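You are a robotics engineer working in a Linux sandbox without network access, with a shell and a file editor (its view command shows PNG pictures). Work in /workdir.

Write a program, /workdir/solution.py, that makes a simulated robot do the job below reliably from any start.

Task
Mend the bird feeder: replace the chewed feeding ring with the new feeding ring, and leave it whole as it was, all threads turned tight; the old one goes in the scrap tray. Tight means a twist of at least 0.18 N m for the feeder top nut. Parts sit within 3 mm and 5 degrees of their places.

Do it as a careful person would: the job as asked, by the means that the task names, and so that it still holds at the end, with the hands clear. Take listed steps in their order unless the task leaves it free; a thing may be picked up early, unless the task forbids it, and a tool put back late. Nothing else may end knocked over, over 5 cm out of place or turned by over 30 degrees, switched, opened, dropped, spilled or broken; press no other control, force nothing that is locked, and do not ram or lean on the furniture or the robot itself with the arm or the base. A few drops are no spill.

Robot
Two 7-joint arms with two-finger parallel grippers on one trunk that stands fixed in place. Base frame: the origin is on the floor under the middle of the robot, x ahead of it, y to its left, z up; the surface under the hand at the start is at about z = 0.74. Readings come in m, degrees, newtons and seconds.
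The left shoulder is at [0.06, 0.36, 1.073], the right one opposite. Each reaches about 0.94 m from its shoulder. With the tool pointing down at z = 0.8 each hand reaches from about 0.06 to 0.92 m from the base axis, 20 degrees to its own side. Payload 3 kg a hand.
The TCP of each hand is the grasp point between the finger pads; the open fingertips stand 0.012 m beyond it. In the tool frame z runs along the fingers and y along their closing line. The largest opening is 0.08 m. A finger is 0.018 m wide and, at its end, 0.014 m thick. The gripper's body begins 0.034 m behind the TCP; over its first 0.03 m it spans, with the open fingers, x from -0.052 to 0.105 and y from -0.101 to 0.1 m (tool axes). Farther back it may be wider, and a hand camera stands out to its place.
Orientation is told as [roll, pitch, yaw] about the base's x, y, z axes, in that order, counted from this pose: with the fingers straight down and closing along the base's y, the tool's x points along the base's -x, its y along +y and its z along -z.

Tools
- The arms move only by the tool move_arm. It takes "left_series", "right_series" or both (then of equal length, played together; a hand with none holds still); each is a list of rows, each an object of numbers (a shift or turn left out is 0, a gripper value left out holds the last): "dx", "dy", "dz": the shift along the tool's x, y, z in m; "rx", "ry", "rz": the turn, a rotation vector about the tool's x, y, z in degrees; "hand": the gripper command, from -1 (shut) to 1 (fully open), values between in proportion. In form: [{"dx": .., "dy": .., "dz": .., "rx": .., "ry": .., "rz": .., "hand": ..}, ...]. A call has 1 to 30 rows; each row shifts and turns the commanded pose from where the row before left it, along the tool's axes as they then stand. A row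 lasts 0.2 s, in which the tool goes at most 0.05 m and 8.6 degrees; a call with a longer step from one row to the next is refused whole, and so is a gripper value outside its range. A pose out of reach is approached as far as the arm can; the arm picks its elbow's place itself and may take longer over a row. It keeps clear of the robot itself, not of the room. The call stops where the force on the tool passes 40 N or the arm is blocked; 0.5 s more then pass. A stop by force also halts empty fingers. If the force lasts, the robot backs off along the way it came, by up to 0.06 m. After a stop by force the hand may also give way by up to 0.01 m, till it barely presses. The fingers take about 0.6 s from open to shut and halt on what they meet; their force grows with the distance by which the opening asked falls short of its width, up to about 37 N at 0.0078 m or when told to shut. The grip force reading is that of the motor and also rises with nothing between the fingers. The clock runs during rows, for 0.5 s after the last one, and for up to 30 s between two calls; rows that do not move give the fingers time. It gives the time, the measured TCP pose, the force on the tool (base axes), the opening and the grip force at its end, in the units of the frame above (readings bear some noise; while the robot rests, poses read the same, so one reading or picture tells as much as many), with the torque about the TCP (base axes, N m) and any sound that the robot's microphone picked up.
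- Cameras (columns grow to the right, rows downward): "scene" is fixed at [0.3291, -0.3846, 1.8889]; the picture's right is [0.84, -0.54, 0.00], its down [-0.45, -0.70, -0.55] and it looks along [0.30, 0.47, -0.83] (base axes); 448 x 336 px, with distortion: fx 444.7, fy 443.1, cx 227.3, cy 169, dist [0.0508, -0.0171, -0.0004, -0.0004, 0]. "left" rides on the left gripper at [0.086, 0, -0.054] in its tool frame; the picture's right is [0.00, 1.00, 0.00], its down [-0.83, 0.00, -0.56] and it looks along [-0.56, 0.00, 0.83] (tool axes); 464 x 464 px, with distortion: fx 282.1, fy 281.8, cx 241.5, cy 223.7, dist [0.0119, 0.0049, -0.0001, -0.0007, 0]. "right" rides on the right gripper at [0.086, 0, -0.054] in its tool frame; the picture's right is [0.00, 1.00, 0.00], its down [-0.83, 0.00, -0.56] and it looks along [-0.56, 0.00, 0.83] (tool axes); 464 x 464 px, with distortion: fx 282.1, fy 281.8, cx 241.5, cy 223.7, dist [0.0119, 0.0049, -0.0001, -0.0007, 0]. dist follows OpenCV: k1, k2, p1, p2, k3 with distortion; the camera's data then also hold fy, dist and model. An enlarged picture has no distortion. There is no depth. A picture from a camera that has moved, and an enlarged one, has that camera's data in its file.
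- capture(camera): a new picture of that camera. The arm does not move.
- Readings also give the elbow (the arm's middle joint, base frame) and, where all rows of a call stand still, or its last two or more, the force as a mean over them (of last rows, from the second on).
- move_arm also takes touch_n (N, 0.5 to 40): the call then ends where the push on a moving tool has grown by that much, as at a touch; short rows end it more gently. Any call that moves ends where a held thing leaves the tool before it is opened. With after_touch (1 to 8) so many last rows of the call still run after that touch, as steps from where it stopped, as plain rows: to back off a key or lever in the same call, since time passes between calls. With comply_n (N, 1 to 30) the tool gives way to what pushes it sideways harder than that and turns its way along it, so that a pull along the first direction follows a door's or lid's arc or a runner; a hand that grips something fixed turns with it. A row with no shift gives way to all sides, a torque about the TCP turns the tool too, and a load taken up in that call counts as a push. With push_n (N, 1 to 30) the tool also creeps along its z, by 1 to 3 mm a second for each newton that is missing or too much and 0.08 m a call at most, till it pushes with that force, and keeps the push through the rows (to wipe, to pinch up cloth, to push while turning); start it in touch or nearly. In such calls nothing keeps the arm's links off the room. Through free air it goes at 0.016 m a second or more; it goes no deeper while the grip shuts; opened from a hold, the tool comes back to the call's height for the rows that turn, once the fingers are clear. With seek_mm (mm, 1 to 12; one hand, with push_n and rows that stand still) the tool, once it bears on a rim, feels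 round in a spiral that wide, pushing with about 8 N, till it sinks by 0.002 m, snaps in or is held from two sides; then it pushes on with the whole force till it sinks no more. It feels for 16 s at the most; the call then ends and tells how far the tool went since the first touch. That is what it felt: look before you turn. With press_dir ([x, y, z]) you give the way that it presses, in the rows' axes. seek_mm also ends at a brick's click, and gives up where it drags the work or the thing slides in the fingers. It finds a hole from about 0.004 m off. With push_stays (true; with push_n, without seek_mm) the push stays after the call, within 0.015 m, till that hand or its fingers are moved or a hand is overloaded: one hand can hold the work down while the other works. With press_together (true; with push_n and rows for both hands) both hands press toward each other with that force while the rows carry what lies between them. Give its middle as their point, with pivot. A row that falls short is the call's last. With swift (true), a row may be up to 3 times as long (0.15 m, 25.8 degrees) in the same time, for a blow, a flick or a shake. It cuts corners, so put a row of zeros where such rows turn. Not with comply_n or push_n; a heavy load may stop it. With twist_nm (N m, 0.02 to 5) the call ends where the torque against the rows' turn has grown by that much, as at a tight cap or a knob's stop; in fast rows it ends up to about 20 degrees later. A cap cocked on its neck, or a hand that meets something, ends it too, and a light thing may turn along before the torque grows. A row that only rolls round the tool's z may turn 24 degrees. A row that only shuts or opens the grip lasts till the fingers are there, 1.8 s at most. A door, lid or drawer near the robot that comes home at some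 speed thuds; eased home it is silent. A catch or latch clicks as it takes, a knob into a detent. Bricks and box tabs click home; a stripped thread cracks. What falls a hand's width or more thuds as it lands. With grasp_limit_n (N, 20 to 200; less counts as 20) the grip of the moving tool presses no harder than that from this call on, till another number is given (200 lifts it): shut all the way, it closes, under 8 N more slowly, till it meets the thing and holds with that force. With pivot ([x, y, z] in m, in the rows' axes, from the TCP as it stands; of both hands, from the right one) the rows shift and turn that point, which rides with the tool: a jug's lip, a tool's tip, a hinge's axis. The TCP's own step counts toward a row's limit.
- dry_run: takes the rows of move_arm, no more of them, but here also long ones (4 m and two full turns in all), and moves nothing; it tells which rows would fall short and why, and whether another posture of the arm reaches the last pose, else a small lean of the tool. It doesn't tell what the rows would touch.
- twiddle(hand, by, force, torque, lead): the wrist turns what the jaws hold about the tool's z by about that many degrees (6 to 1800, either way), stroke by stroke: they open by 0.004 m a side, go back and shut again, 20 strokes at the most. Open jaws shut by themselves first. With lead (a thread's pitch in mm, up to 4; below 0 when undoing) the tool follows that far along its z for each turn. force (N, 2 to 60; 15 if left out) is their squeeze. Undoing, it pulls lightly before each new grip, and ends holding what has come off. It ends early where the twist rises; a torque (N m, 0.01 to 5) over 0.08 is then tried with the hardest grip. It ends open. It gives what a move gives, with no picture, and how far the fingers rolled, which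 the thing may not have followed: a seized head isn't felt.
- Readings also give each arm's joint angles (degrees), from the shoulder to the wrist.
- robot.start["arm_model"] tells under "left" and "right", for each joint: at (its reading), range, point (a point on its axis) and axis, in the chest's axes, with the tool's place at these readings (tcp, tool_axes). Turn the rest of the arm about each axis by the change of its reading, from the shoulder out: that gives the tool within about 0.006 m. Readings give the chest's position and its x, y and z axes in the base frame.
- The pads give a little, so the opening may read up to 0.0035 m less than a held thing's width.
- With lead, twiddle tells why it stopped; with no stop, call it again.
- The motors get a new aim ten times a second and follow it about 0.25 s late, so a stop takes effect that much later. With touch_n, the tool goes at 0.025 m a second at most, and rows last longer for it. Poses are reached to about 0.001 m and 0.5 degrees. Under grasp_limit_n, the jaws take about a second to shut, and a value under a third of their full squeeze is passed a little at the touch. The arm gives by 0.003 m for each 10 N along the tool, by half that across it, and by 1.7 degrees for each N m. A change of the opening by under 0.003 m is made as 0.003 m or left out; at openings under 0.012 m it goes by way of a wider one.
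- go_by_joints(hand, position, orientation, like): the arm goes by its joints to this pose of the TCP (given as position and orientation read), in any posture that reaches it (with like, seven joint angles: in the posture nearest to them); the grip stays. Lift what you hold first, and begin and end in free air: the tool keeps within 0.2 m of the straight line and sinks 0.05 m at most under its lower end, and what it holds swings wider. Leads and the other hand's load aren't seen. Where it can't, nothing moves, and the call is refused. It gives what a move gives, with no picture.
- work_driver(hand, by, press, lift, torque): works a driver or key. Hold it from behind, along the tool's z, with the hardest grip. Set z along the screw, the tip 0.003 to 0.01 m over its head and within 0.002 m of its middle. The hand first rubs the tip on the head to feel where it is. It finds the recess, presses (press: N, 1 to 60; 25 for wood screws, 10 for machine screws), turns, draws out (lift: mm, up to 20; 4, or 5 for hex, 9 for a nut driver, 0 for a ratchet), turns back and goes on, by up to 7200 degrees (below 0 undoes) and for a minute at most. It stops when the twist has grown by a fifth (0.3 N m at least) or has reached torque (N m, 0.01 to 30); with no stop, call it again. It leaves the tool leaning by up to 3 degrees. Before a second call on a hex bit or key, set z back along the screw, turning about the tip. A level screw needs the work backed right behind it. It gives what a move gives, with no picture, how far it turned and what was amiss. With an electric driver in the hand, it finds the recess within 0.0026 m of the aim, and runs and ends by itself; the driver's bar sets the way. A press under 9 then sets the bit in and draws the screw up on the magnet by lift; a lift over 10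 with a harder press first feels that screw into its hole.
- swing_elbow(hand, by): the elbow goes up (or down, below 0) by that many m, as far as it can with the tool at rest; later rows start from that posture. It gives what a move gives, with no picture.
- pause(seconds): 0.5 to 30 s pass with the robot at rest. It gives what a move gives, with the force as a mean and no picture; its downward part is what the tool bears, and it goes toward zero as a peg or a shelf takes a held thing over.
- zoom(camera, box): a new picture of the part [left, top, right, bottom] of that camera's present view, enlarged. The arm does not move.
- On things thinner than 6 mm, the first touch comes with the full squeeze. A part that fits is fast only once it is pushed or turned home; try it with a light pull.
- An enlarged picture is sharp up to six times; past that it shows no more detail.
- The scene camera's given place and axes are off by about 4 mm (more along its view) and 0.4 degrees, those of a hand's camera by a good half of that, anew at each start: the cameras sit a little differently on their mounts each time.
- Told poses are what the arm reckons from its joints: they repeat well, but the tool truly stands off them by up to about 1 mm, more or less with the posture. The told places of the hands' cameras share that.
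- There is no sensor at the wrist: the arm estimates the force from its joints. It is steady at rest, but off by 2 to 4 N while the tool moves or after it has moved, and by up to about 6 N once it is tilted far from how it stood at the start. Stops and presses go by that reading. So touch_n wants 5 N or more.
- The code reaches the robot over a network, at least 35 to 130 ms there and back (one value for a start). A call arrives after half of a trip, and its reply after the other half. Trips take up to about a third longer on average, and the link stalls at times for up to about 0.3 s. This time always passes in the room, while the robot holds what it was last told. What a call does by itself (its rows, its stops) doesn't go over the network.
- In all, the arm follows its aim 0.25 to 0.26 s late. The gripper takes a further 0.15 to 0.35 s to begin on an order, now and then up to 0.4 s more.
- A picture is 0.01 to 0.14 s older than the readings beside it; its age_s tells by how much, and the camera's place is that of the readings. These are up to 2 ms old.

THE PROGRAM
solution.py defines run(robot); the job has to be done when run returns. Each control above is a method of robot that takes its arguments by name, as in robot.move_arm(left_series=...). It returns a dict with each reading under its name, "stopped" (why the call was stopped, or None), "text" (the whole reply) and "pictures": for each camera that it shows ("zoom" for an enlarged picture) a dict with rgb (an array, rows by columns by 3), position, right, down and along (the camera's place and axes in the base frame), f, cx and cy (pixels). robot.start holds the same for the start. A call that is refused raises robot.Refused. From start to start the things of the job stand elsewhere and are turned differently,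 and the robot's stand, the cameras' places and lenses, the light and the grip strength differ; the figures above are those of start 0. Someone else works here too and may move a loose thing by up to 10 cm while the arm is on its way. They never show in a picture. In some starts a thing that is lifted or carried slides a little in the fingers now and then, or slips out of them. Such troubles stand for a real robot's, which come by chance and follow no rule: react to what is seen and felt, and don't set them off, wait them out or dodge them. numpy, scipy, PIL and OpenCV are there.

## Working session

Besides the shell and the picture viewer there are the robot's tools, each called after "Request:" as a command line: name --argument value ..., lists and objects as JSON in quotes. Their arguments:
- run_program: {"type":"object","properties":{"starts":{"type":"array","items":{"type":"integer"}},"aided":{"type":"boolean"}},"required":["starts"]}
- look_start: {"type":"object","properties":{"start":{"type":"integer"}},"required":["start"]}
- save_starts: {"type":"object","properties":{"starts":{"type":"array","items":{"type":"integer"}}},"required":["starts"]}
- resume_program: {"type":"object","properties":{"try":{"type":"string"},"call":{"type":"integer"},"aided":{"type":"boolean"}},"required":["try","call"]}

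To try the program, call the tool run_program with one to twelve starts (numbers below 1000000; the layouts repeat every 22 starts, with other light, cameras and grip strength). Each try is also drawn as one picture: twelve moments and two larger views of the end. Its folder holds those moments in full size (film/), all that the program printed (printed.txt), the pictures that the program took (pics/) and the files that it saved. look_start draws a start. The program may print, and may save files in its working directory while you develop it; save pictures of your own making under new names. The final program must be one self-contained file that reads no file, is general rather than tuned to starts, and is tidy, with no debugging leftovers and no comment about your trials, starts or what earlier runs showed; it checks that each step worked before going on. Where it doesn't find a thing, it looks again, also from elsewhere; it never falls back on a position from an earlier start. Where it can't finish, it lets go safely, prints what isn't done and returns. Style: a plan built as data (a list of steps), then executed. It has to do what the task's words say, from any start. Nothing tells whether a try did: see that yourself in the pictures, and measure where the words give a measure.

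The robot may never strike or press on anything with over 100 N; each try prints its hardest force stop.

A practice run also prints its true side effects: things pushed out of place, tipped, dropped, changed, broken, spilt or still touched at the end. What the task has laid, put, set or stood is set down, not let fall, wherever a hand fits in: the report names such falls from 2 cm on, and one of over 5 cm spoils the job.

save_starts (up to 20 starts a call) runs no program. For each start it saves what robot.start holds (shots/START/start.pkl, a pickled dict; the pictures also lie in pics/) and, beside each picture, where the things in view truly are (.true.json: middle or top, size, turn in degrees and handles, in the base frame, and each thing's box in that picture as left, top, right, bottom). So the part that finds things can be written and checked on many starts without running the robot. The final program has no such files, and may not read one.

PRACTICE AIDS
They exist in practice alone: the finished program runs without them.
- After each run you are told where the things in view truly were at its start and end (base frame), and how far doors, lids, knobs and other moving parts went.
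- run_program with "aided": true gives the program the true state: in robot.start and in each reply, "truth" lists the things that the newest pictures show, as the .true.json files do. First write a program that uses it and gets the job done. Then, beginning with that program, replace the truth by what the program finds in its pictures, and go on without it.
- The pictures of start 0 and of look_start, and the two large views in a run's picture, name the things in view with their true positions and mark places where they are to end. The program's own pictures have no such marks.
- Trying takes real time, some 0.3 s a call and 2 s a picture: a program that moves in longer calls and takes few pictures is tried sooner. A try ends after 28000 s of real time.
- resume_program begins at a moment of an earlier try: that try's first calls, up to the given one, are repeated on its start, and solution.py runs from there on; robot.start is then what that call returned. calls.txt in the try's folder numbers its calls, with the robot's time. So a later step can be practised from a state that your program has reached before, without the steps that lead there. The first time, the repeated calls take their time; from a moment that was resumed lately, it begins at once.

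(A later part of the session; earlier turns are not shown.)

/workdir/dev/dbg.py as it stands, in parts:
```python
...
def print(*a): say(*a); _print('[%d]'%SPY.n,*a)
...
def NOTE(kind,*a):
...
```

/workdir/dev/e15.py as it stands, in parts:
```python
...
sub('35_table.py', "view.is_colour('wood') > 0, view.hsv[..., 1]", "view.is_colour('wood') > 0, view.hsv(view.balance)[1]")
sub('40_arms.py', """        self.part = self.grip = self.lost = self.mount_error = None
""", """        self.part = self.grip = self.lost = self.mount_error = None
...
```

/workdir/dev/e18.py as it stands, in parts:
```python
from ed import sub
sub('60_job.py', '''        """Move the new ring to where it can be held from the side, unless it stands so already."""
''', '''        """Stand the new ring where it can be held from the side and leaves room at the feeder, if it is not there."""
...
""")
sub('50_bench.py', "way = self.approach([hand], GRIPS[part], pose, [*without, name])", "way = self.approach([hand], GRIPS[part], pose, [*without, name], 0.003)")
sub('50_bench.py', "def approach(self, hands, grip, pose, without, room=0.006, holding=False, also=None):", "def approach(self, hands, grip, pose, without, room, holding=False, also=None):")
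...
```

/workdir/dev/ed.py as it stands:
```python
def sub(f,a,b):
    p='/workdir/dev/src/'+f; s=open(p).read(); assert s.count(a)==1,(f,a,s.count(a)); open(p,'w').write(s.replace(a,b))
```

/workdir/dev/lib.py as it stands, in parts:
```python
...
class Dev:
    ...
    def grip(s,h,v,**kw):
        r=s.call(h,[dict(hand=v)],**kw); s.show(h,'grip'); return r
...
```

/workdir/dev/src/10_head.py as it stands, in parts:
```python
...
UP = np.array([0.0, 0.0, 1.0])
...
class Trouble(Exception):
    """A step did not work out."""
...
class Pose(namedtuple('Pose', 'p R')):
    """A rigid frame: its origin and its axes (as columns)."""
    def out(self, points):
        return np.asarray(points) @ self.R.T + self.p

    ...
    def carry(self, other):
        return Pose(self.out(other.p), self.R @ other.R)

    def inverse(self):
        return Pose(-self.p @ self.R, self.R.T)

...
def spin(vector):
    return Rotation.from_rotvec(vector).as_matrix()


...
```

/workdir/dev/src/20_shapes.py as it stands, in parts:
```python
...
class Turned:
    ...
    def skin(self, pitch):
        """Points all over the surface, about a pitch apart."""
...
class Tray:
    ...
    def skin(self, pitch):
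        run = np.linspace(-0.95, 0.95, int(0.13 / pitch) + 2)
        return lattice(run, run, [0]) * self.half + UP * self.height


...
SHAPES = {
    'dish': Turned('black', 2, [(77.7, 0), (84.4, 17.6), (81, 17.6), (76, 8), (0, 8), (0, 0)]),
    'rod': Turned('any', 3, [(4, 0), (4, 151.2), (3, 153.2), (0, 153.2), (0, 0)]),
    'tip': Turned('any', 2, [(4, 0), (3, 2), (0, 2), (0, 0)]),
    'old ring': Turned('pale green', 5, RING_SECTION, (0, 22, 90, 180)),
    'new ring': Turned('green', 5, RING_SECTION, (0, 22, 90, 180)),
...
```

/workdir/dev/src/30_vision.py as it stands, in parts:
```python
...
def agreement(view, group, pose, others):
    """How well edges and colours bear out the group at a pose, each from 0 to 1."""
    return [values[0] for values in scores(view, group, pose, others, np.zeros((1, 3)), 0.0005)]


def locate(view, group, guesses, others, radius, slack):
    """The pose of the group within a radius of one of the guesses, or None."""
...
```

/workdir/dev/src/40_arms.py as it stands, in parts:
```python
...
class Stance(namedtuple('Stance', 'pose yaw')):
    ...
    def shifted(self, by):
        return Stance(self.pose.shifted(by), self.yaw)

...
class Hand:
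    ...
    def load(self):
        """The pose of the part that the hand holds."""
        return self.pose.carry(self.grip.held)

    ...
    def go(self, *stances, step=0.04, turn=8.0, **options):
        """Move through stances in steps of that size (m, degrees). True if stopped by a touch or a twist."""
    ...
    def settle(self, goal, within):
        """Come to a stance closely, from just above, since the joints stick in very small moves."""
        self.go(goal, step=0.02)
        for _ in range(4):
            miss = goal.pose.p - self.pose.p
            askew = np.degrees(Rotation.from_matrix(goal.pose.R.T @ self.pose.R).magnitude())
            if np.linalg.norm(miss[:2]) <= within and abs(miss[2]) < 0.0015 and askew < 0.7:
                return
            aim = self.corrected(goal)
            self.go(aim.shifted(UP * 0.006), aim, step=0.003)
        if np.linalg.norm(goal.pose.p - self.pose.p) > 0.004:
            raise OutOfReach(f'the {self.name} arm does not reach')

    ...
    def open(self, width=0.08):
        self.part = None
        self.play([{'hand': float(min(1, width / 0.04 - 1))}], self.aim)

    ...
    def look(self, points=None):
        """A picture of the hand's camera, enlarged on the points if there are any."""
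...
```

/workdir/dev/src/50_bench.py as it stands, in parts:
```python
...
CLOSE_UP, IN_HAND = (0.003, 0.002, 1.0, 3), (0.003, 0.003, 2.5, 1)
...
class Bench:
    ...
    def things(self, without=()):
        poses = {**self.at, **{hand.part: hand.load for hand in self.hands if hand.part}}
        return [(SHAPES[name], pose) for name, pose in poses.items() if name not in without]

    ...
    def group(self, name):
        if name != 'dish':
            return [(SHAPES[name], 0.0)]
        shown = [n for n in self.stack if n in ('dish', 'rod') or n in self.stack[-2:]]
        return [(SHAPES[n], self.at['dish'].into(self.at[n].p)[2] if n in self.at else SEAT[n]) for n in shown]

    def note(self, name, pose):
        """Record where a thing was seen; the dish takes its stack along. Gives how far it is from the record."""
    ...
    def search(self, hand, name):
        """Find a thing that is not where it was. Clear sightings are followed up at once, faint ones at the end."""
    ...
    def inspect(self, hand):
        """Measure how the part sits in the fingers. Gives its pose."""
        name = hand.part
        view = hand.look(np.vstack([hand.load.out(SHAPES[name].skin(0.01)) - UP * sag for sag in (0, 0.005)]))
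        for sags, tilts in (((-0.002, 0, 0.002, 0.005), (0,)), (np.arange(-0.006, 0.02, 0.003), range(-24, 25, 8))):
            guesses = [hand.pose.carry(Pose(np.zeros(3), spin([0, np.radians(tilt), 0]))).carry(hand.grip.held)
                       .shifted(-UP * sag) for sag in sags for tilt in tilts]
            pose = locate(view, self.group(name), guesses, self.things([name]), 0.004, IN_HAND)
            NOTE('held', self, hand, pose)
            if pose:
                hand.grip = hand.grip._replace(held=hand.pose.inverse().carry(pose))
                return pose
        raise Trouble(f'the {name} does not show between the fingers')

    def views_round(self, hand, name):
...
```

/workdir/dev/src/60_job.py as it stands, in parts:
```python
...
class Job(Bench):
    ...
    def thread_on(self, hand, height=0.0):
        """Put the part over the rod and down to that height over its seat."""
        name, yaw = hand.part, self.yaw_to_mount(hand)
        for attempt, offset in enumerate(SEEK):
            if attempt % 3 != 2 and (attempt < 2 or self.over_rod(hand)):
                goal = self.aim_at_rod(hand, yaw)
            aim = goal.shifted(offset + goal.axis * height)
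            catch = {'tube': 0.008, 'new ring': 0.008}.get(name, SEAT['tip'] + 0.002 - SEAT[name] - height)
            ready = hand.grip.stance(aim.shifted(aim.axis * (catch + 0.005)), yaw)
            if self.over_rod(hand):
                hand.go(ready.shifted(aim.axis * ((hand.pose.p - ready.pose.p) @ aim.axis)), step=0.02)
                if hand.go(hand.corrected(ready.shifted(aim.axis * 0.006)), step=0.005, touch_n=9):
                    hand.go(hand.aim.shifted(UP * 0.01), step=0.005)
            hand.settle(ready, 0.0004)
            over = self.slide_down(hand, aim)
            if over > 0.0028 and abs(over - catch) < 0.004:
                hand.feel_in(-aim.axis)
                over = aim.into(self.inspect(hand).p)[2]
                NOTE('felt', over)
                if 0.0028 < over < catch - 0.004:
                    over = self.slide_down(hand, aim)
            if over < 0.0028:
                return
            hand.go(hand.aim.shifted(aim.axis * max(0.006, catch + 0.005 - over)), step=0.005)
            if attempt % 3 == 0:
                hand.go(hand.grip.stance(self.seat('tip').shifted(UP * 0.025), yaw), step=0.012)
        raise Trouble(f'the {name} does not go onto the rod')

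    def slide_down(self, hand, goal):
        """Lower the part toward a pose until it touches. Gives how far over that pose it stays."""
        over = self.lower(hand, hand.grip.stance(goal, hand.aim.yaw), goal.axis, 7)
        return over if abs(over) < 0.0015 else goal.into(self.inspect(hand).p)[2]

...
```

```bash
cd /workdir/dev; cat src/35_table.py src/45_grips.py; cat dbg.py; cat sm.py; ls ../runs | tail -5
```

```text
def sift(mask, how, size):
    return cv2.morphologyEx(mask.astype(np.uint8), how, cv2.getStructuringElement(cv2.MORPH_ELLIPSE, (size, size)))


def patches(mask, least):
    """The connected patches of a mask that have at least so many cells."""
    count, labels, stats, _ = cv2.connectedComponentsWithStats(mask, connectivity=4)
    return [(labels == k).astype(np.uint8) for k in range(1, count) if stats[k, cv2.CC_STAT_AREA] >= least]


def hull(mask):
    return cv2.fillConvexPoly(np.zeros_like(mask), cv2.convexHull(cv2.findNonZero(mask)), 1)


def wood_balance(views, level):
    """The gains that make the table, the warmest large surface in one camera's views, show as wood."""
    spots = lattice(np.arange(0.45, 0.8, 0.01), np.arange(-0.45, 0.45, 0.01), [level])
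    colours = np.vstack([sample(view.rgb, view.pixels(spots))[view.framed(view.pixels(spots))] for view in views]) + 1
    warmth = colours[:, 0] / colours[:, 2]
    colour = np.median(colours[warmth >= np.median(warmth)], axis=0)
    return np.minimum(1, PALE_WOOD * colour[0] / colour)


class Table:
    """A map of the bare table top, and of whatever unknown things stand on it."""
    CELL, CORNER, CELLS = 0.005, np.array([0.2, -0.75]), (200, 310)
    TALL = 0.28

    def __init__(self, level, views, things):
        self.level = level
        spots = lattice(*(np.arange(n) * self.CELL + c for n, c in zip(self.CELLS, self.CORNER)), [level])
        # Floor and wall can pass for pale wood, so only full colour counts for the table's extent.
        wooden = patches(self.wood(spots, views, things, 0.6), 1)
        if not wooden:
            raise Trouble('the table does not show')
        top = hull(max(wooden, key=np.sum))
        bare = self.wood(spots, views, things, 0.35) & top
        unknown = np.zeros_like(top)
        for patch in patches(sift(top > bare, cv2.MORPH_OPEN, 11), 1):
            unknown |= hull(patch)
        self.to_edge = cv2.distanceTransform(np.uint8(bare > unknown), cv2.DIST_L2, 5) * self.CELL
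        self.to_unknown = np.minimum(cv2.distanceTransform(1 - unknown, cv2.DIST_L2, 5), 200) * self.CELL
        self.top = top

    def wood(self, spots, views, things, fullness):
        """The cells that lie under a known thing or show as wood, in a large patch, in one of the views."""
        found = np.zeros(len(spots), bool)
        for view in views:
            mask, saturation = view.is_colour('wood') > 0, view.hsv(view.balance)[1]
            mask &= saturation > fullness * np.percentile(np.append(saturation[mask], 0), 75)
            mask = sum(patches(sift(mask, cv2.MORPH_OPEN, 5), 0.04 * mask.size), np.zeros(mask.shape, np.float32))
            mask *= 1 - view.cover(things)
            pixels = view.pixels(spots)
            found |= view.framed(pixels) & (view.camera.into(spots)[:, 2] > 0.05) & (sample(mask, pixels) > 0.5)
        for shape, pose in things:
            found |= np.linalg.norm((spots - pose.p)[:, :2], axis=1) < shape.radius + 0.015
        return sift(sift(found.reshape(self.CELLS), cv2.MORPH_CLOSE, 7), cv2.MORPH_OPEN, 21)

    def spots(self, every):
        """Points on the table top, in every so many cells."""
        cells = np.argwhere(self.top[::every, ::every]) * every
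        return np.column_stack([cells * self.CELL + self.CORNER, np.full(len(cells), self.level)])

    def cell(self, points):
        return tuple(np.clip(np.round((points[:, :2] - self.CORNER) / self.CELL), 0, np.array(self.CELLS) - 1)
                     .astype(int).T)

    def room(self, points):
        """How far points are from the nearest end of the bare top."""
        return self.to_edge[self.cell(points)]

    def distance(self, points):
        """How far points are from the unknown things, which are taken to be tall."""
        return np.hypot(self.to_unknown[self.cell(points)], np.maximum(0, points[:, 2] - self.level - self.TALL))

# ---------------------------------------------------------------- grips

# The rod stands too tall for a hand over the rings and the tube, so these are held from the side.
GRIPS = {
    'nut': Grip.standing(0, 0.014, 0, 0.0255),
    'roof': Grip.standing(0, 0.0385, 0, 0.0245),
    'collar': Grip.standing(0, 0.0195, 0, 0.0525),
    'tube': Grip.standing(65, 0.063, 0.0035, 0.047),
    'old ring': Grip.standing(65, 0.036, 0.0035, 0.0555),
    'new ring': Grip.standing(65, 0.036, 0.0035, 0.0555),
}
RING_FROM_ABOVE = Grip.standing(0, 0.026, 0, 0.0555)
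TILTS = (0, -25, 25, 48, 65)
# Where along its axis a loose part is taken when its usual grip cannot be had.
WAIST = {'nut': 0.012, 'roof': 0.0385, 'collar': 0.014, 'tube': 0.055, 'old ring': 0.028, 'new ring': 0.028}


def landing(name, grip):
    """How to put down a part held like that so that it stands, or else comes nearest to standing.

    Gives (the degrees by which it falls short of that, a grip whose part is the spot on the table).
    """
    shape, hand, options = SHAPES[name], hand_points(grip.width + 0.014), []
    corners = grip.held.out(shape.corners())
    for tilt in range(-25, 66):
        R = tool_axes(0, tilt)
        lean, foot, lowest = angle(R @ grip.held.axis, UP), np.min(corners @ R[2]), np.min(hand @ R[2])
        rest = 0 if lean < 25 else 90 if abs(lean - 90) < 10 else 180
        spot = R @ grip.held.out(UP * shape.height / 2) * [1, 1, 0] + UP * min(foot, lowest)
        cost = rest + abs(lean - rest) + 4000 * max(0, foot - lowest)
        options.append((cost, Grip(tilt, Pose(-spot, R).inverse(), grip.width)))
    return min(options, key=first)


def any_grips(name, lean, rim):
    """Grips across a loose part that lies at a lean, with those first after which it can be stood up.

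    If it lies behind a rim of some height, the fingers stay over that and take it by their tips.
    """
    shape, width, grips = SHAPES[name], GRIPS[name].width, []
    on_end, lowest = not 10 < lean < 170, rim + 0.0035 if rim else 0.002
    for yaw, tilt in itertools.product(range(0, 360, 360 if on_end else 45 if lean > 140 else 180), TILTS):
        part = shape.resting(180 * round(lean / 180) if on_end else lean, yaw)
        waist = part.out(UP * WAIST[name])
        highest = shape.height - waist[2] + (0.007 if rim else 0.003) if on_end else 0.015 if rim else 0.005
        for rise in np.arange(0, highest, 0.001):
            tool = Pose(waist + UP * rise, tool_axes(0, tilt))
            hand = tool.out(hand_points(width + 0.01))
            if hand[:, 2].min() > lowest and shape.distance(part.into(hand)).min() > 0:
                grips.append(Grip(tilt, tool.inverse().carry(part), width))
                break
    return sorted(grips, key=lambda grip: round(landing(name, grip)[0] / 20))




# ======== dev only
import time, pickle, traceback
np.set_printoptions(precision=4, suppress=True, linewidth=220)
TRUE = {'dish':'bird feeder dish','old ring':'chewed feeding ring','new ring':'new feeding ring','tube':'seed tube','collar':'tube collar','roof':'feeder roof','nut':'feeder top nut','tray':'scrap tray'}
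MID = {'dish':.0806,'old ring':.018,'new ring':.018,'tube':.04,'collar':.009,'roof':.022,'nut':.012,'tray':.015}
class Spy:
    def __init__(s, robot): s.r=robot; s.start=robot.start; s.Refused=robot.Refused; s.truth={}; s.n=0; s.t=0; s.fresh=set()
    def __getattr__(s, k):
        def f(**kw):
            r=getattr(s.r,k)(**kw); s.n+=1; s.t=r.get('clock',s.t)
            if r.get('pictures'): s.fresh={t['name'] for t in r.get('truth') or []}
            for t in r.get('truth') or []: s.truth[t['name']]=t
            return r
        return f
SPY=None; LAST=[]; SHEET=[]
_print=print; LOG=open('log.txt','w',buffering=1)
def say(*a): _print('[%d %.0fs]'%(SPY.n,SPY.t),*a,file=LOG)
def print(*a): say(*a); _print('[%d]'%SPY.n,*a)
def err(name,pose):
    n='dish' if name=='tip' else name; t=SPY.truth.get(TRUE[n])
    if not t or not pose: return ''
    c=pose.out(UP*(MID[n]-(SEAT['tip'] if name=='tip' else 0)))
    return 'err %s tilt %s yaw %s%s'%(np.round((c-t['centre'])*1000,1),t.get('tilt'),t['yaw'],'' if TRUE[n] in SPY.fresh else ' (stale)')
def keep(name,pose):
    sc=' '.join('%.2f/%.2f'%l[4:] for l in LAST)
    if LAST:
        view,group,p,others,e,c=next((l for l in LAST if l[2] is pose),LAST[0])
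        im=np.ascontiguousarray(view.rgb.astype(np.uint8))
        for u in view.pixels(view.outline(placed(group,p),others)[0]): cv2.circle(im,tuple(np.clip(np.round(u),-999,999).astype(int).tolist()),1,(0,255,255) if pose else (255,0,255),-1)
        cv2.putText(im,'%d %s %.2f/%.2f'%(SPY.n,name,e,c),(4,22),0,0.75,(255,255,0),2); SHEET.append(cv2.resize(im,(310,310),interpolation=cv2.INTER_AREA))
    LAST.clear(); return sc
def flush():
    for k in range(0,len(SHEET),30):
        ims=SHEET[k:k+30]; ims=ims+[ims[0]*0]*(-len(ims)%6)
        cv2.imwrite('fits%d.jpg'%(k//30),np.vstack([np.hstack(ims[i:i+6]) for i in range(0,len(ims),6)])[...,::-1])
def snapshot(job):
    return dict(n=SPY.n,at={k:(v.p.tolist(),v.R.tolist()) for k,v in job.at.items()},stack=list(job.stack),level=job.level,table=job.table and dict(job.table.__dict__),
        hands=[dict(name=h.name,part=h.part,grip=h.grip and (h.grip.tilt,tuple(h.grip.held),h.grip.width),me=h.mount_error and tuple(h.mount_error),bal=h.balance,yaw=h.aim.yaw,aim=tuple(h.aim.pose)) for h in job.hands],
        start=START,more={k:v for k,v in job.__dict__.items() if isinstance(v,(float,int,str,bool))})
SNAPS={}; JOINTS={'left':[],'right':[]}
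def NOTE(kind,*a):
    if kind=='locate': LAST.append(a)
    elif kind=='move':
        h,r,o=a; JOINTS[h.name].append(h.joints)
        if VERBOSE or r['stopped'] or o or np.linalg.norm(h.aim.pose.p-h.pose.p)>0.003:
            say('  mv',h.name[0],h.pose.p,'yaw %.0f'%h.stance.yaw,'d',np.round((h.pose.p-h.aim.pose.p)*1000,1),'F',h.force,'T',h.torque,'w',h.opening,o or '',(r['stopped'] or '').replace('the commanded pose is now the measured one','').replace('the force on the tool changed by as much as was asked','TOUCH').replace('the torque grew by the amount asked','TWIST')[:260])
    elif kind=='found': j,n=a[:2]; keep(n,None); say('found',n,j.at[n].p,'lean %.1f'%j.at[n].lean,a[2:],err(n,j.at[n]))
    elif kind=='seen': j,n,p=a; say(' seen',n,p and p.p,p and 'lean %.1f'%p.lean,keep(n,p),err(n,p))
    elif kind=='held':
        j,h,p=a; d=p and h.load
        say(' held',h.part,p and ('off %s tilt %.1f'%(np.round(d.into(p.p)*1000,1),np.degrees(np.arccos(min(1,d.axis@p.axis))))),keep(h.part,p),err(h.part,p))
    elif kind=='examined':
        j,n,h,res,p,e,views=a; LAST.clear()
        say('exam',n,h.name,'cam',np.round(e.p*1000,1),p.p,'axis',p.axis,'lean %.1f'%p.lean,[('%.0f'%r[2].lean,round(float(r[0]),2),round(float(r[1][-3]),2)) for r in res],err(n,p))
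        for v in views: LAST.append((v,j.group(n),p,j.things([n]),0,0)); keep(n,p)
    elif kind=='sighted':
        j,n,s=a; keep(n,s and s[1]); say(' sighted',n,s and ('%.2f'%s[0],s[1].p,'lean %.0f'%s[1].lean,err(n,s[1])))
    elif kind=='way' and a[2]: j,n,w=a; say(' way',n,w.hand.name,'tilt',w.grip.tilt,'yaw %.0f'%w.stance.yaw,'lean %.0f'%j.at[n].lean,'lands %.0f'%landing(n,w.grip)[0])
    elif kind=='map':
        j=a[0]; t=j.table; im=np.zeros((*t.CELLS,3),np.uint8); im[t.to_edge>0]=(90,160,200); im[t.to_unknown==0]=(0,0,255)
        for s,p in j.things(): cv2.circle(im,tuple(int(v[0]) for v in t.cell(p.p[None])[::-1]),int(s.radius/t.CELL),(255,255,255))
        cv2.imwrite('map.png',im[::-1,::-1])
    elif kind=='lowered': j,h,o=a; say(' lowered',h.part,'%.1f'%(o*1000))
    elif kind=='seated': say(' seated',a[1],np.round(a[2]*1000,1),'%.1f'%a[3])
    elif kind=='pull':
        j,h,rise,slack=a; d,r=SPY.truth.get('bird feeder dish'),SPY.truth.get('new feeding ring')
        say('  pull %.0f'%(rise*1000),'slack',slack,'F',h.force,'w',h.opening,*((r['centre'],r['tilt'],d['centre'],d['tilt'],d['yaw']) if d and r else ()))
    elif kind=='gap': say(' gap %.2f'%(a[1]*1000))
    elif kind=='spot': say(' spot',a[1],a[2].p)
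    elif kind=='step':
        for k,v in JOINTS.items():
            if v: say('  joints',k,np.min(v,0).round(),np.max(v,0).round()); v.clear()
        say('STEP',a[1],'cpu %.0f'%time.process_time()); SNAPS[a[1]]=snapshot(a[0]); pickle.dump(SNAPS,open('snaps.pkl','wb'))
    else: say(kind,*a[kind=='way':])
_run=run
def run(robot):
    global SPY,START
    SPY=Spy(robot)
    START=S['start'] if 'S' in globals() else {**{k:v for k,v in robot.start.items() if k!='truth'},'pictures':{k:{**p,'rgb':np.broadcast_to(np.uint8(0),p['rgb'].shape)} for k,p in robot.start['pictures'].items()}}
    try: _run(SPY)
    except Exception: print(traceback.format_exc())
    flush()
VERBOSE=False
"""sm.py RUN: one line per try"""
import sys,glob,re
for r in sorted(glob.glob(f'/workdir/runs/{sys.argv[1]}_*')):
    L=open(r+'/log.txt').read().splitlines()
    t=[re.sub(r' \d+s\]',']',l)[:90] for l in L if 'Trouble' in l or 'Not done' in l or 'Traceback' in l or 'stay turned' in l]
    print(r.split('/')[-1],L[-1][:40],'| ports',[l.split()[-1] for l in L if 'turn ring' in l],'| tw',[re.sub(r'.*twists ','',l) for l in L if 'twists' in l][-1:],'| gap',[l.split()[-1] for l in L if ' gap ' in l][-1:],t)
057_start137
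057_start138
057_start139
057_start140
057_start141
```

```bash
cd /workdir/dev; cat > hs.py <<'E'
import glob,re,collections,numpy as np
D=collections.defaultdict(list)
for f in glob.glob('/workdir/runs/05[4-7]_*/log.txt'):
    for l in open(f):
        m=re.search(r'held (old ring|new ring|\w+) off \[(.*?)\] tilt (\S+) ((?:\S+/\S+ ?)+)(?:err \[(.*?)\])?',l)
        if m:
            sc=max(float(s.split('/')[0]) for s in m.group(4).split())
            e=np.array(m.group(5).split(),float) if m.group(5) else np.zeros(3)
            D[m.group(1)].append((sc,np.abs(e).max(),f.split('/')[-2],l.strip()[:170]))
for k,v in D.items():
    s=np.array([x[0] for x in v]); print(k,len(v),np.percentile(s,[0,1,5,25,50,95]).round(2))
    for x in sorted(v)[:4]: print('    ',x[2],x[3])
    for x in sorted(v,key=lambda x:-x[1])[:3]: print('   E',x[2],x[3])
E
python hs.py
```

```text
nut 149 [0.47 0.47 0.5  0.58 0.61 0.75]
     057_start133 [296 508s]  held nut off [-0.  -0.7  0.4] tilt 0.6 0.47/0.73 0.44/0.81 err [0.4 0.9 0.9] tilt 0 yaw 87.0
     057_start136 [394 705s]  held nut off [ 1.2  0.1 -0.9] tilt 0.4 0.45/0.65 0.47/0.65 err [-0.3  1.1  0.2] tilt 0 yaw 37.0
     057_start136 [392 698s]  held nut off [0.8 0.2 0. ] tilt 0.3 0.47/0.62 0.45/0.67 0.40/0.75 err [-2.1  0.8  1.2] tilt 1 yaw 37.0
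     057_start140 [269 448s]  held nut off [-0.9  0.4 -0.2] tilt 0.1 0.47/0.74 err [-0.7  2.2  1.4] tilt 1 yaw 83.0
   E 057_start135 [317 568s]  held nut off [-2.7  0.4 -0.7] tilt 1.6 0.66/0.55 err [-2.1 -3.   0.7] tilt 16 yaw -179.0
   E 056_start129 [83 165s]  held nut off [-0.3 -0.7  0.4] tilt 0.2 0.68/0.80 0.68/0.80 err [-0.9 -1.3  2.8] tilt 0 yaw 19.0
   E 057_start136 [383 687s]  held nut off [-1.1 -0.5  0.8] tilt 0.8 0.54/0.61 0.56/0.60 err [-2.8  0.8  0.4] tilt 1 yaw 37.0
roof 138 [0.74 0.76 0.77 0.8  0.83 0.87]
     056_start128 [249 409s]  held roof off [ 0.6 -0.1 -0.1] tilt 0.1 0.74/0.95 err [-0.4  0.   1.3] tilt 0 yaw -159.0
     056_start123 [108 192s]  held roof off [-0.4 -0.2  0.8] tilt 0.4 0.76/0.86 err [ 0.6 -0.7  0.8] tilt 0 yaw -180.0
     057_start141 [99 178s]  held roof off [ 0.4  0.8 -0.4] tilt 0.3 0.77/0.85 err [0.4 0.2 0.2] tilt 0 yaw -19.0
     057_start133 [283 490s]  held roof off [-0.   0.2  1.6] tilt 0.3 0.77/1.00 err [0.3 1.2 0.9] tilt 0 yaw -45.0
   E 056_start129 [101 191s]  held roof off [-0.  -0.2  0.6] tilt 0.1 0.85/0.90 err [-1.1 -0.9  2.7] tilt 1 yaw -91.0
   E 056_start129 [230 404s]  held roof off [-0.  -0.1 -0. ] tilt 0.1 0.86/0.87 err [-0.9 -1.1  2.2] tilt 1 yaw -90.0
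   E 054_start115 [373 801s]  held roof off [0.2 0.7 0.6] tilt 0.4 0.84/0.96 err [0.3 0.5 2. ] tilt 0 yaw -110.0
collar 140 [0.73 0.76 0.83 0.88 0.9  0.94]
     057_start132 [299 505s]  held collar off [-0.4  0.2 -0.3] tilt 0.2 0.73/1.00 err [-0.3 -0.3  0.7] tilt 0 yaw -123.0
     057_start136 [346 634s]  held collar off [ 0.2 -0.  -0. ] tilt 0.4 0.75/1.00 err [-0.8  0.2 -1.1] tilt 0 yaw -167.0
     054_start118 [119 226s]  held collar off [-0.2  0.2 -0.3] tilt 0.3 0.78/1.00 err [-1.3 -1.   0.4] tilt 0 yaw -122.0
     054_start110 [118 241s]  held collar off [ 0.3  0.4 -0.6] tilt 0.5 0.81/1.00 err [-0.3  0.6  0.8] tilt 0 yaw -157.0
   E 057_start136 [336 619s]  held collar off [ 0.1  0.9 -0.8] tilt 0.5 0.90/0.82 0.90/0.82 err [-2.4  0.1 -1. ] tilt 0 yaw -123.0
   E 056_start129 [208 370s]  held collar off [ 0.5 -0.7 -0.3] tilt 0.3 0.89/1.00 err [-1.3 -0.8  2.3] tilt 0 yaw -84.0
   E 056_start129 [210 374s]  held collar off [-0.4  0.1  0. ] tilt 0.1 0.89/1.00 err [-1.1 -1.1  2.1] tilt 0 yaw -85.0
tube 154 [0.38 0.51 0.81 0.86 0.89 0.95]
     057_start136 [291 546s]  held tube off [ 3.   0.5 -0.5] tilt 0.7 0.36/1.00 0.38/1.00 0.38/1.00 err [-2.3  2.3 10.5] tilt 0 yaw -146.0
     057_start136 [293 550s]  held tube off [-0.7 -0.6  0.1] tilt 0.4 0.39/1.00 0.32/1.00 0.28/1.00 err [-1.5  1.7 10.3] tilt 1 yaw -165.0
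     057_start136 [302 567s]  held tube off [ -3.9   2.1 -10.8] tilt 0.3 0.60/1.00 0.61/1.00 0.48/1.00 err [-1.8 -1.7 -0.8] tilt 2 yaw -155.0
     054_start110 [241 483s]  held tube off [1.1 0.4 0.3] tilt 0.2 0.69/1.00 0.69/1.00 0.26/1.00 err [0.  0.8 1. ] tilt 90 yaw -61.0
   E 057_start136 [291 546s]  held tube off [ 3.   0.5 -0.5] tilt 0.7 0.36/1.00 0.38/1.00 0.38/1.00 err [-2.3  2.3 10.5] tilt 0 yaw -146.0
   E 057_start136 [293 550s]  held tube off [-0.7 -0.6  0.1] tilt 0.4 0.39/1.00 0.32/1.00 0.28/1.00 err [-1.5  1.7 10.3] tilt 1 yaw -165.0
   E 056_start129 [190 338s]  held tube off [ 0.2 -0.  -0.1] tilt 0.0 0.92/1.00 err [-1.1 -1.7  2.2] tilt 0 yaw -83.0
old ring 143 [0.33 0.45 0.63 0.68 0.71 0.79]
     057_start138 [339 587s]  held old ring off [-0.4 -0.1 -1.2] tilt 1.1 0.33/0.42 0.33/0.53 0.27/0.45 err [-0.5 -0.  11.5] tilt 0 yaw -123.0
     054_start113 [356 688s]  held old ring off [-0.2  0.5 -2.8] tilt 0.7 0.37/0.79 0.33/0.79 0.25/0.72 err [-2.9 -1.4 -0.2] tilt 89 yaw -45.0
     055_start113 [356 686s]  held old ring off [-0.5 -0.1  0.3] tilt 1.1 0.57/0.94 err [1.1 0.4 1.2] tilt 89 yaw -46.0
     056_start111 [159 290s]  held old ring off [0.3 0.3 0.3] tilt 0.4 0.61/0.97 err [-0.4 -0.4  0.3] tilt 0 yaw -45.0
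   E 057_start138 [339 587s]  held old ring off [-0.4 -0.1 -1.2] tilt 1.1 0.33/0.42 0.33/0.53 0.27/0.45 err [-0.5 -0.  11.5] tilt 0 yaw -123.0
   E 054_start113 [356 688s]  held old ring off [-0.2  0.5 -2.8] tilt 0.7 0.37/0.79 0.33/0.79 0.25/0.72 err [-2.9 -1.4 -0.2] tilt 89 yaw -45.0
   E 056_start129 [153 273s]  held old ring off [-0.   0.7 -0.1] tilt 0.3 0.74/0.97 err [-1.  -0.7  2.4] tilt 0 yaw -83.0
new ring 90 [0.34 0.34 0.6  0.72 0.76 0.82]
     056_start119 [172 358s]  held new ring off [ 0.3 -0.5 -2.4] tilt 1.2 0.34/0.86 0.27/0.89 0.30/0.90 err [ 5.2 -1.5 -6.9] tilt 28 yaw -64.0
     056_start119 [174 362s]  held new ring off [ 0.4  0.6 -0.4] tilt 0.4 0.34/0.66 0.30/0.64 0.27/0.77 err [ 2.8  1.1 -8.2] tilt 10 yaw 0.0
     054_start115 [245 570s]  held new ring off [ 0.3 -1.8 -2.7] tilt 1.5 0.36/0.90 0.34/0.84 0.25/0.67 err [-0.3 -0.9 -0.8] tilt 26 yaw -71.0
     054_start115 [247 574s]  held new ring off [0.1 0.6 1.7] tilt 2.9 0.37/0.80 0.39/0.73 0.32/0.84 err [0.7 0.6 0.9] tilt 8 yaw -66.0
   E 056_start119 [174 362s]  held new ring off [ 0.4  0.6 -0.4] tilt 0.4 0.34/0.66 0.30/0.64 0.27/0.77 err [ 2.8  1.1 -8.2] tilt 10 yaw 0.0
   E 056_start119 [172 358s]  held new ring off [ 0.3 -0.5 -2.4] tilt 1.2 0.34/0.86 0.27/0.89 0.30/0.90 err [ 5.2 -1.5 -6.9] tilt 28 yaw -64.0
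   E 056_start129 [168 300s]  held new ring off [0.9 0.3 1.2] tilt 0.5 0.88/0.76 0.88/0.77 err [ 0.3 -0.6  2.8] tilt 0 yaw -83.0
```

```bash
cd /workdir/dev; cp -r src src_v4; python - <<'E'
from ed import sub
sub('50_bench.py','''        name = hand.part
        view = hand.look(np.vstack([hand.load.out(SHAPES[name].skin(0.01)) - UP * sag for sag in (0, 0.005)]))
        for sags, tilts in (((-0.002, 0, 0.002, 0.005), (0,)), (np.arange(-0.006, 0.02, 0.003), range(-24, 25, 8))):
            guesses = [hand.pose.carry(Pose(np.zeros(3), spin([0, np.radians(tilt), 0]))).carry(hand.grip.held)
                       .shifted(-UP * sag) for sag in sags for tilt in tilts]
            pose = locate(view, self.group(name), guesses, self.things([name]), 0.004, IN_HAND)
            NOTE('held', self, hand, pose)
            if pose:
                hand.grip = hand.grip._replace(held=hand.pose.inverse().carry(pose))
                return pose
        raise Trouble(f'the {name} does not show between the fingers')
''','''        name, seen = hand.part, []
        group, others = self.group(name), self.things([name])
        view = hand.look(np.vstack([hand.load.out(SHAPES[name].skin(0.01)) - UP * sag for sag in (0, 0.005)]))
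        for sags, tilts in (((-0.002, 0, 0.002, 0.005), (0,)), (np.arange(-0.006, 0.02, 0.003), range(-24, 25, 8))):
            guesses = [hand.pose.carry(Pose(np.zeros(3), spin([0, np.radians(tilt), 0]))).carry(hand.grip.held)
                       .shifted(-UP * sag) for sag in sags for tilt in tilts]
            pose = locate(view, group, guesses, others, 0.004, IN_HAND)
            NOTE('held', self, hand, pose)
            if pose:   # a part that seems to have slid far has to show the more clearly
                seen.append((agreement(view, group, pose, others)[0] - 0.08 * len(seen), pose))
                if seen[0][0] > 0.5:
                    break
        if not seen:
            raise Trouble(f'the {name} does not show between the fingers')
        hand.grip = hand.grip._replace(held=hand.pose.inverse().carry(max(seen, key=first)[1]))
        return hand.load
''')
sub('40_arms.py','''        """Come to a stance closely, from just above, since the joints stick in very small moves."""
        self.go(goal, step=0.02)
        for _ in range(4):
            miss = goal.pose.p - self.pose.p
            askew = np.degrees(Rotation.from_matrix(goal.pose.R.T @ self.pose.R).magnitude())
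            if np.linalg.norm(miss[:2]) <= within and abs(miss[2]) < 0.0015 and askew < 0.7:
                return
''','''        """Come to a stance closely, from just above, since the joints stick in very small moves.

        It ends where the tool bears on something.
        """
        self.go(goal, step=0.02)
        for _ in range(4):
            miss = goal.pose.p - self.pose.p
            askew = np.degrees(Rotation.from_matrix(goal.pose.R.T @ self.pose.R).magnitude())
            if np.linalg.norm(miss[:2]) <= within and abs(miss[2]) < 0.0015 and askew < 0.7 or self.force[2] > 12:
                return
''')
sub('60_job.py','''                NOTE('felt', over)
                if 0.0028 < over < catch - 0.004:
                    over = self.slide_down(hand, aim)
''','''                NOTE('felt', over)
                if 0.0028 < over < catch - 0.004:
                    over = self.slide_down(hand, aim)
                if over < 0.0028:   # the feeder may have been dragged along
                    self.note('dish', self.at['dish'].shifted((hand.load.p - goal.p) * [1, 1, 0]))
''')
E
./build.sh dev; grep -n "held\|F \[" ../runs/057_start136/log.txt | sed -n '/\[29[0-9]/p' | cut -c1-220; grep -n -B12 -A12 "does not sit" ../runs/057_start130/log.txt | cut -c1-200
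```

```text
175:[290 546s]   mv l [0.5575 0.0524 0.814 ] yaw 130 d [ 0.5  0.2 -0.4] F [ 0.2 -1.9 -0.8] T [-0.05 -0.19 -0.52] w 0.0472 {'touch_n': 12} 
176:[291 546s]  held tube off [ 3.   0.5 -0.5] tilt 0.7 0.36/1.00 0.38/1.00 0.38/1.00 err [-2.3  2.3 10.5] tilt 0 yaw -146.0
177:[293 550s]  held tube off [-0.7 -0.6  0.1] tilt 0.4 0.39/1.00 0.32/1.00 0.28/1.00 err [-1.5  1.7 10.3] tilt 1 yaw -165.0
180:[296 558s]   mv l [0.6207 0.2842 0.8596] yaw 110 d [-0.2 -0.6 -0.3] F [-0.7 -1.1  1. ] T [-0.29  0.   -0.39] w 0.0472 {'touch_n': 9} 
181:[297 559s]   mv l [0.6213 0.2848 0.8576] yaw 110 d [-0.1 -0.1  4. ] F [-3.6 -1.5 11.2] T [-0.43 -0.11 -0.27] w 0.0472  
182:[298 560s]   mv l [0.6217 0.2855 0.8574] yaw 110 d [0.3 0.6 3.8] F [-4.7 -1.6 22.1] T [-0.72  0.18 -0.24] w 0.0472  
183:[299 562s]   mv l [0.6217 0.2852 0.8575] yaw 110 d [0.3 0.3 3.9] F [-3.9 -2.  30.6] T [-0.76  0.48 -0.37] w 0.0472  
106-[177 308s]   mv l [0.6661 0.0855 0.8051] yaw 110 d [-0.2  0.4  0.6] F [ 1.1  2.6 -1.3] T [-0.33 -0.1   0.24] w 0.0546 {'touch_n': 9} 
107-[179 310s]   mv l [0.6651 0.0848 0.7933] yaw 110 d [-0.2  0.1  0.2] F [ 0.8  2.  -0.3] T [-0.12  0.03  0.13] w 0.0546 {'touch_n': 9} 
108-[180 312s]   mv l [0.6651 0.085  0.7907] yaw 110 d [-0.2  0.3 14.5] F [ 1.4  1.3 -0.7] T [-0.12 -0.05  0.03] w 0.0546 {'touch_n': 7} stopped in row 3 (left hand): TOUCH; the commanded pose now lie
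109-[180 312s]  lowered new ring 5.3
110-[181 312s]  held new ring off [-0.5  0.2 -0.2] tilt 0.6 0.77/0.85 err [ 0.3 -0.2  1.4] tilt 1 yaw -129.0
111-[182 322s]   mv l [0.6605 0.0918 0.7842] yaw 110 d [-4.6  6.8 -6.5] F [-7.7 -3.3 10.3] T [-0.03 -0.1   0.42] w 0.0546 {'push_n': 7, 'seek_mm': 3, 'press_dir': [-0.9135454576426011, -0.009937462124
112-[183 322s]  held new ring off [ 0.3 -0.   0.1] tilt 0.2 0.73/0.79 err [-0.4 -0.2  1.1] tilt 0 yaw -129.0
113-[183 322s] felt -0.001201477201505985
114-[185 326s]   mv l [0.6506 0.1258 0.8411] yaw 110 d [ 1.   3.9 -3.1] F [ 1.5  2.5 -2.7] T [-0.36 -0.17 -0.02] w 0.0694  
115-[187 327s]  seen new ring [0.6614 0.0884 0.7487] lean 0.3 0.77/0.95 err [-0.5 -0.5  0.7] tilt 0 yaw -129.0
116-[187 327s] ports new ring 50
117-[187 327s]  seated new ring [-4.7  6.2 -1.6] 0.0
118:[187 327s] Trouble: the new ring does not sit in its place.
119-[187 327s]  way new ring left tilt 65 yaw 90 lean 0 lands 0
120-[189 330s]  seen dish [0.6613 0.088  0.7429] lean 0.1 0.80/1.00 err [0.2 0.1 2.5] tilt 0 yaw -114.0
121-[191 332s]  seen new ring [0.6615 0.0885 0.749 ] lean 0.3 0.83/0.91 err [-0.5 -0.4  1. ] tilt 0 yaw -129.0
122-[191 332s] ports new ring 50
123-[193 336s]   mv l [0.6611 0.0917 0.7852] yaw 90 d [-0.2 -0.4 -0.5] F [ 2.6  5.3 -1.2] T [-0.43 -0.04 -0.01] w 0.0796 {'touch_n': 9} 
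124-[195 340s]   mv l [0.6619 0.0918 0.797 ] yaw 90 d [ 0.6 -0.3 -0.7] F [ 1.5  2.7 -4. ] T [-0.57 -0.01  0.  ] w 0.0558 {'touch_n': 12} 
125-[197 343s]  held new ring off [ 0.6 -0.3 -0.2] tilt 0.7 0.73/0.94 err [-0.3 -0.3  1. ] tilt 0 yaw -129.0
126-[199 345s]  held new ring off [-0.2 -0.2 -0. ] tilt 0.0 0.71/0.99 err [-0.1  0.3  0.9] tilt 1 yaw -129.0
127-[200 345s]  seen tip [0.6613 0.0881 0.9021] lean 0.0 0.67/1.00 err [0.3 0.1 2.5] tilt 0 yaw -114.0
128-[202 353s]   mv l [0.6593 0.0923 0.8152] yaw 90 d [-1.3  0.1 -0.8] F [ 2.7  4.5 -1.7] T [-0.36  0.01  0.06] w 0.0558 {'touch_n': 9} 
129-[203 354s]   mv l [0.6594 0.0923 0.8052] yaw 90 d [-1.2  0.  -1. ] F [ 1.8  3.5 -2.1] T [-0.41 -0.11  0.13] w 0.0558 {'touch_n': 9} 
130-[207 360s]   mv l [0.6611 0.0917 0.7946] yaw 90 d [-1.2  0.4 -0.9] F [ 1.1  3.1 -0.8] T [-0.25 -0.06  0.15] w 0.0558 {'touch_n': 9} 
```

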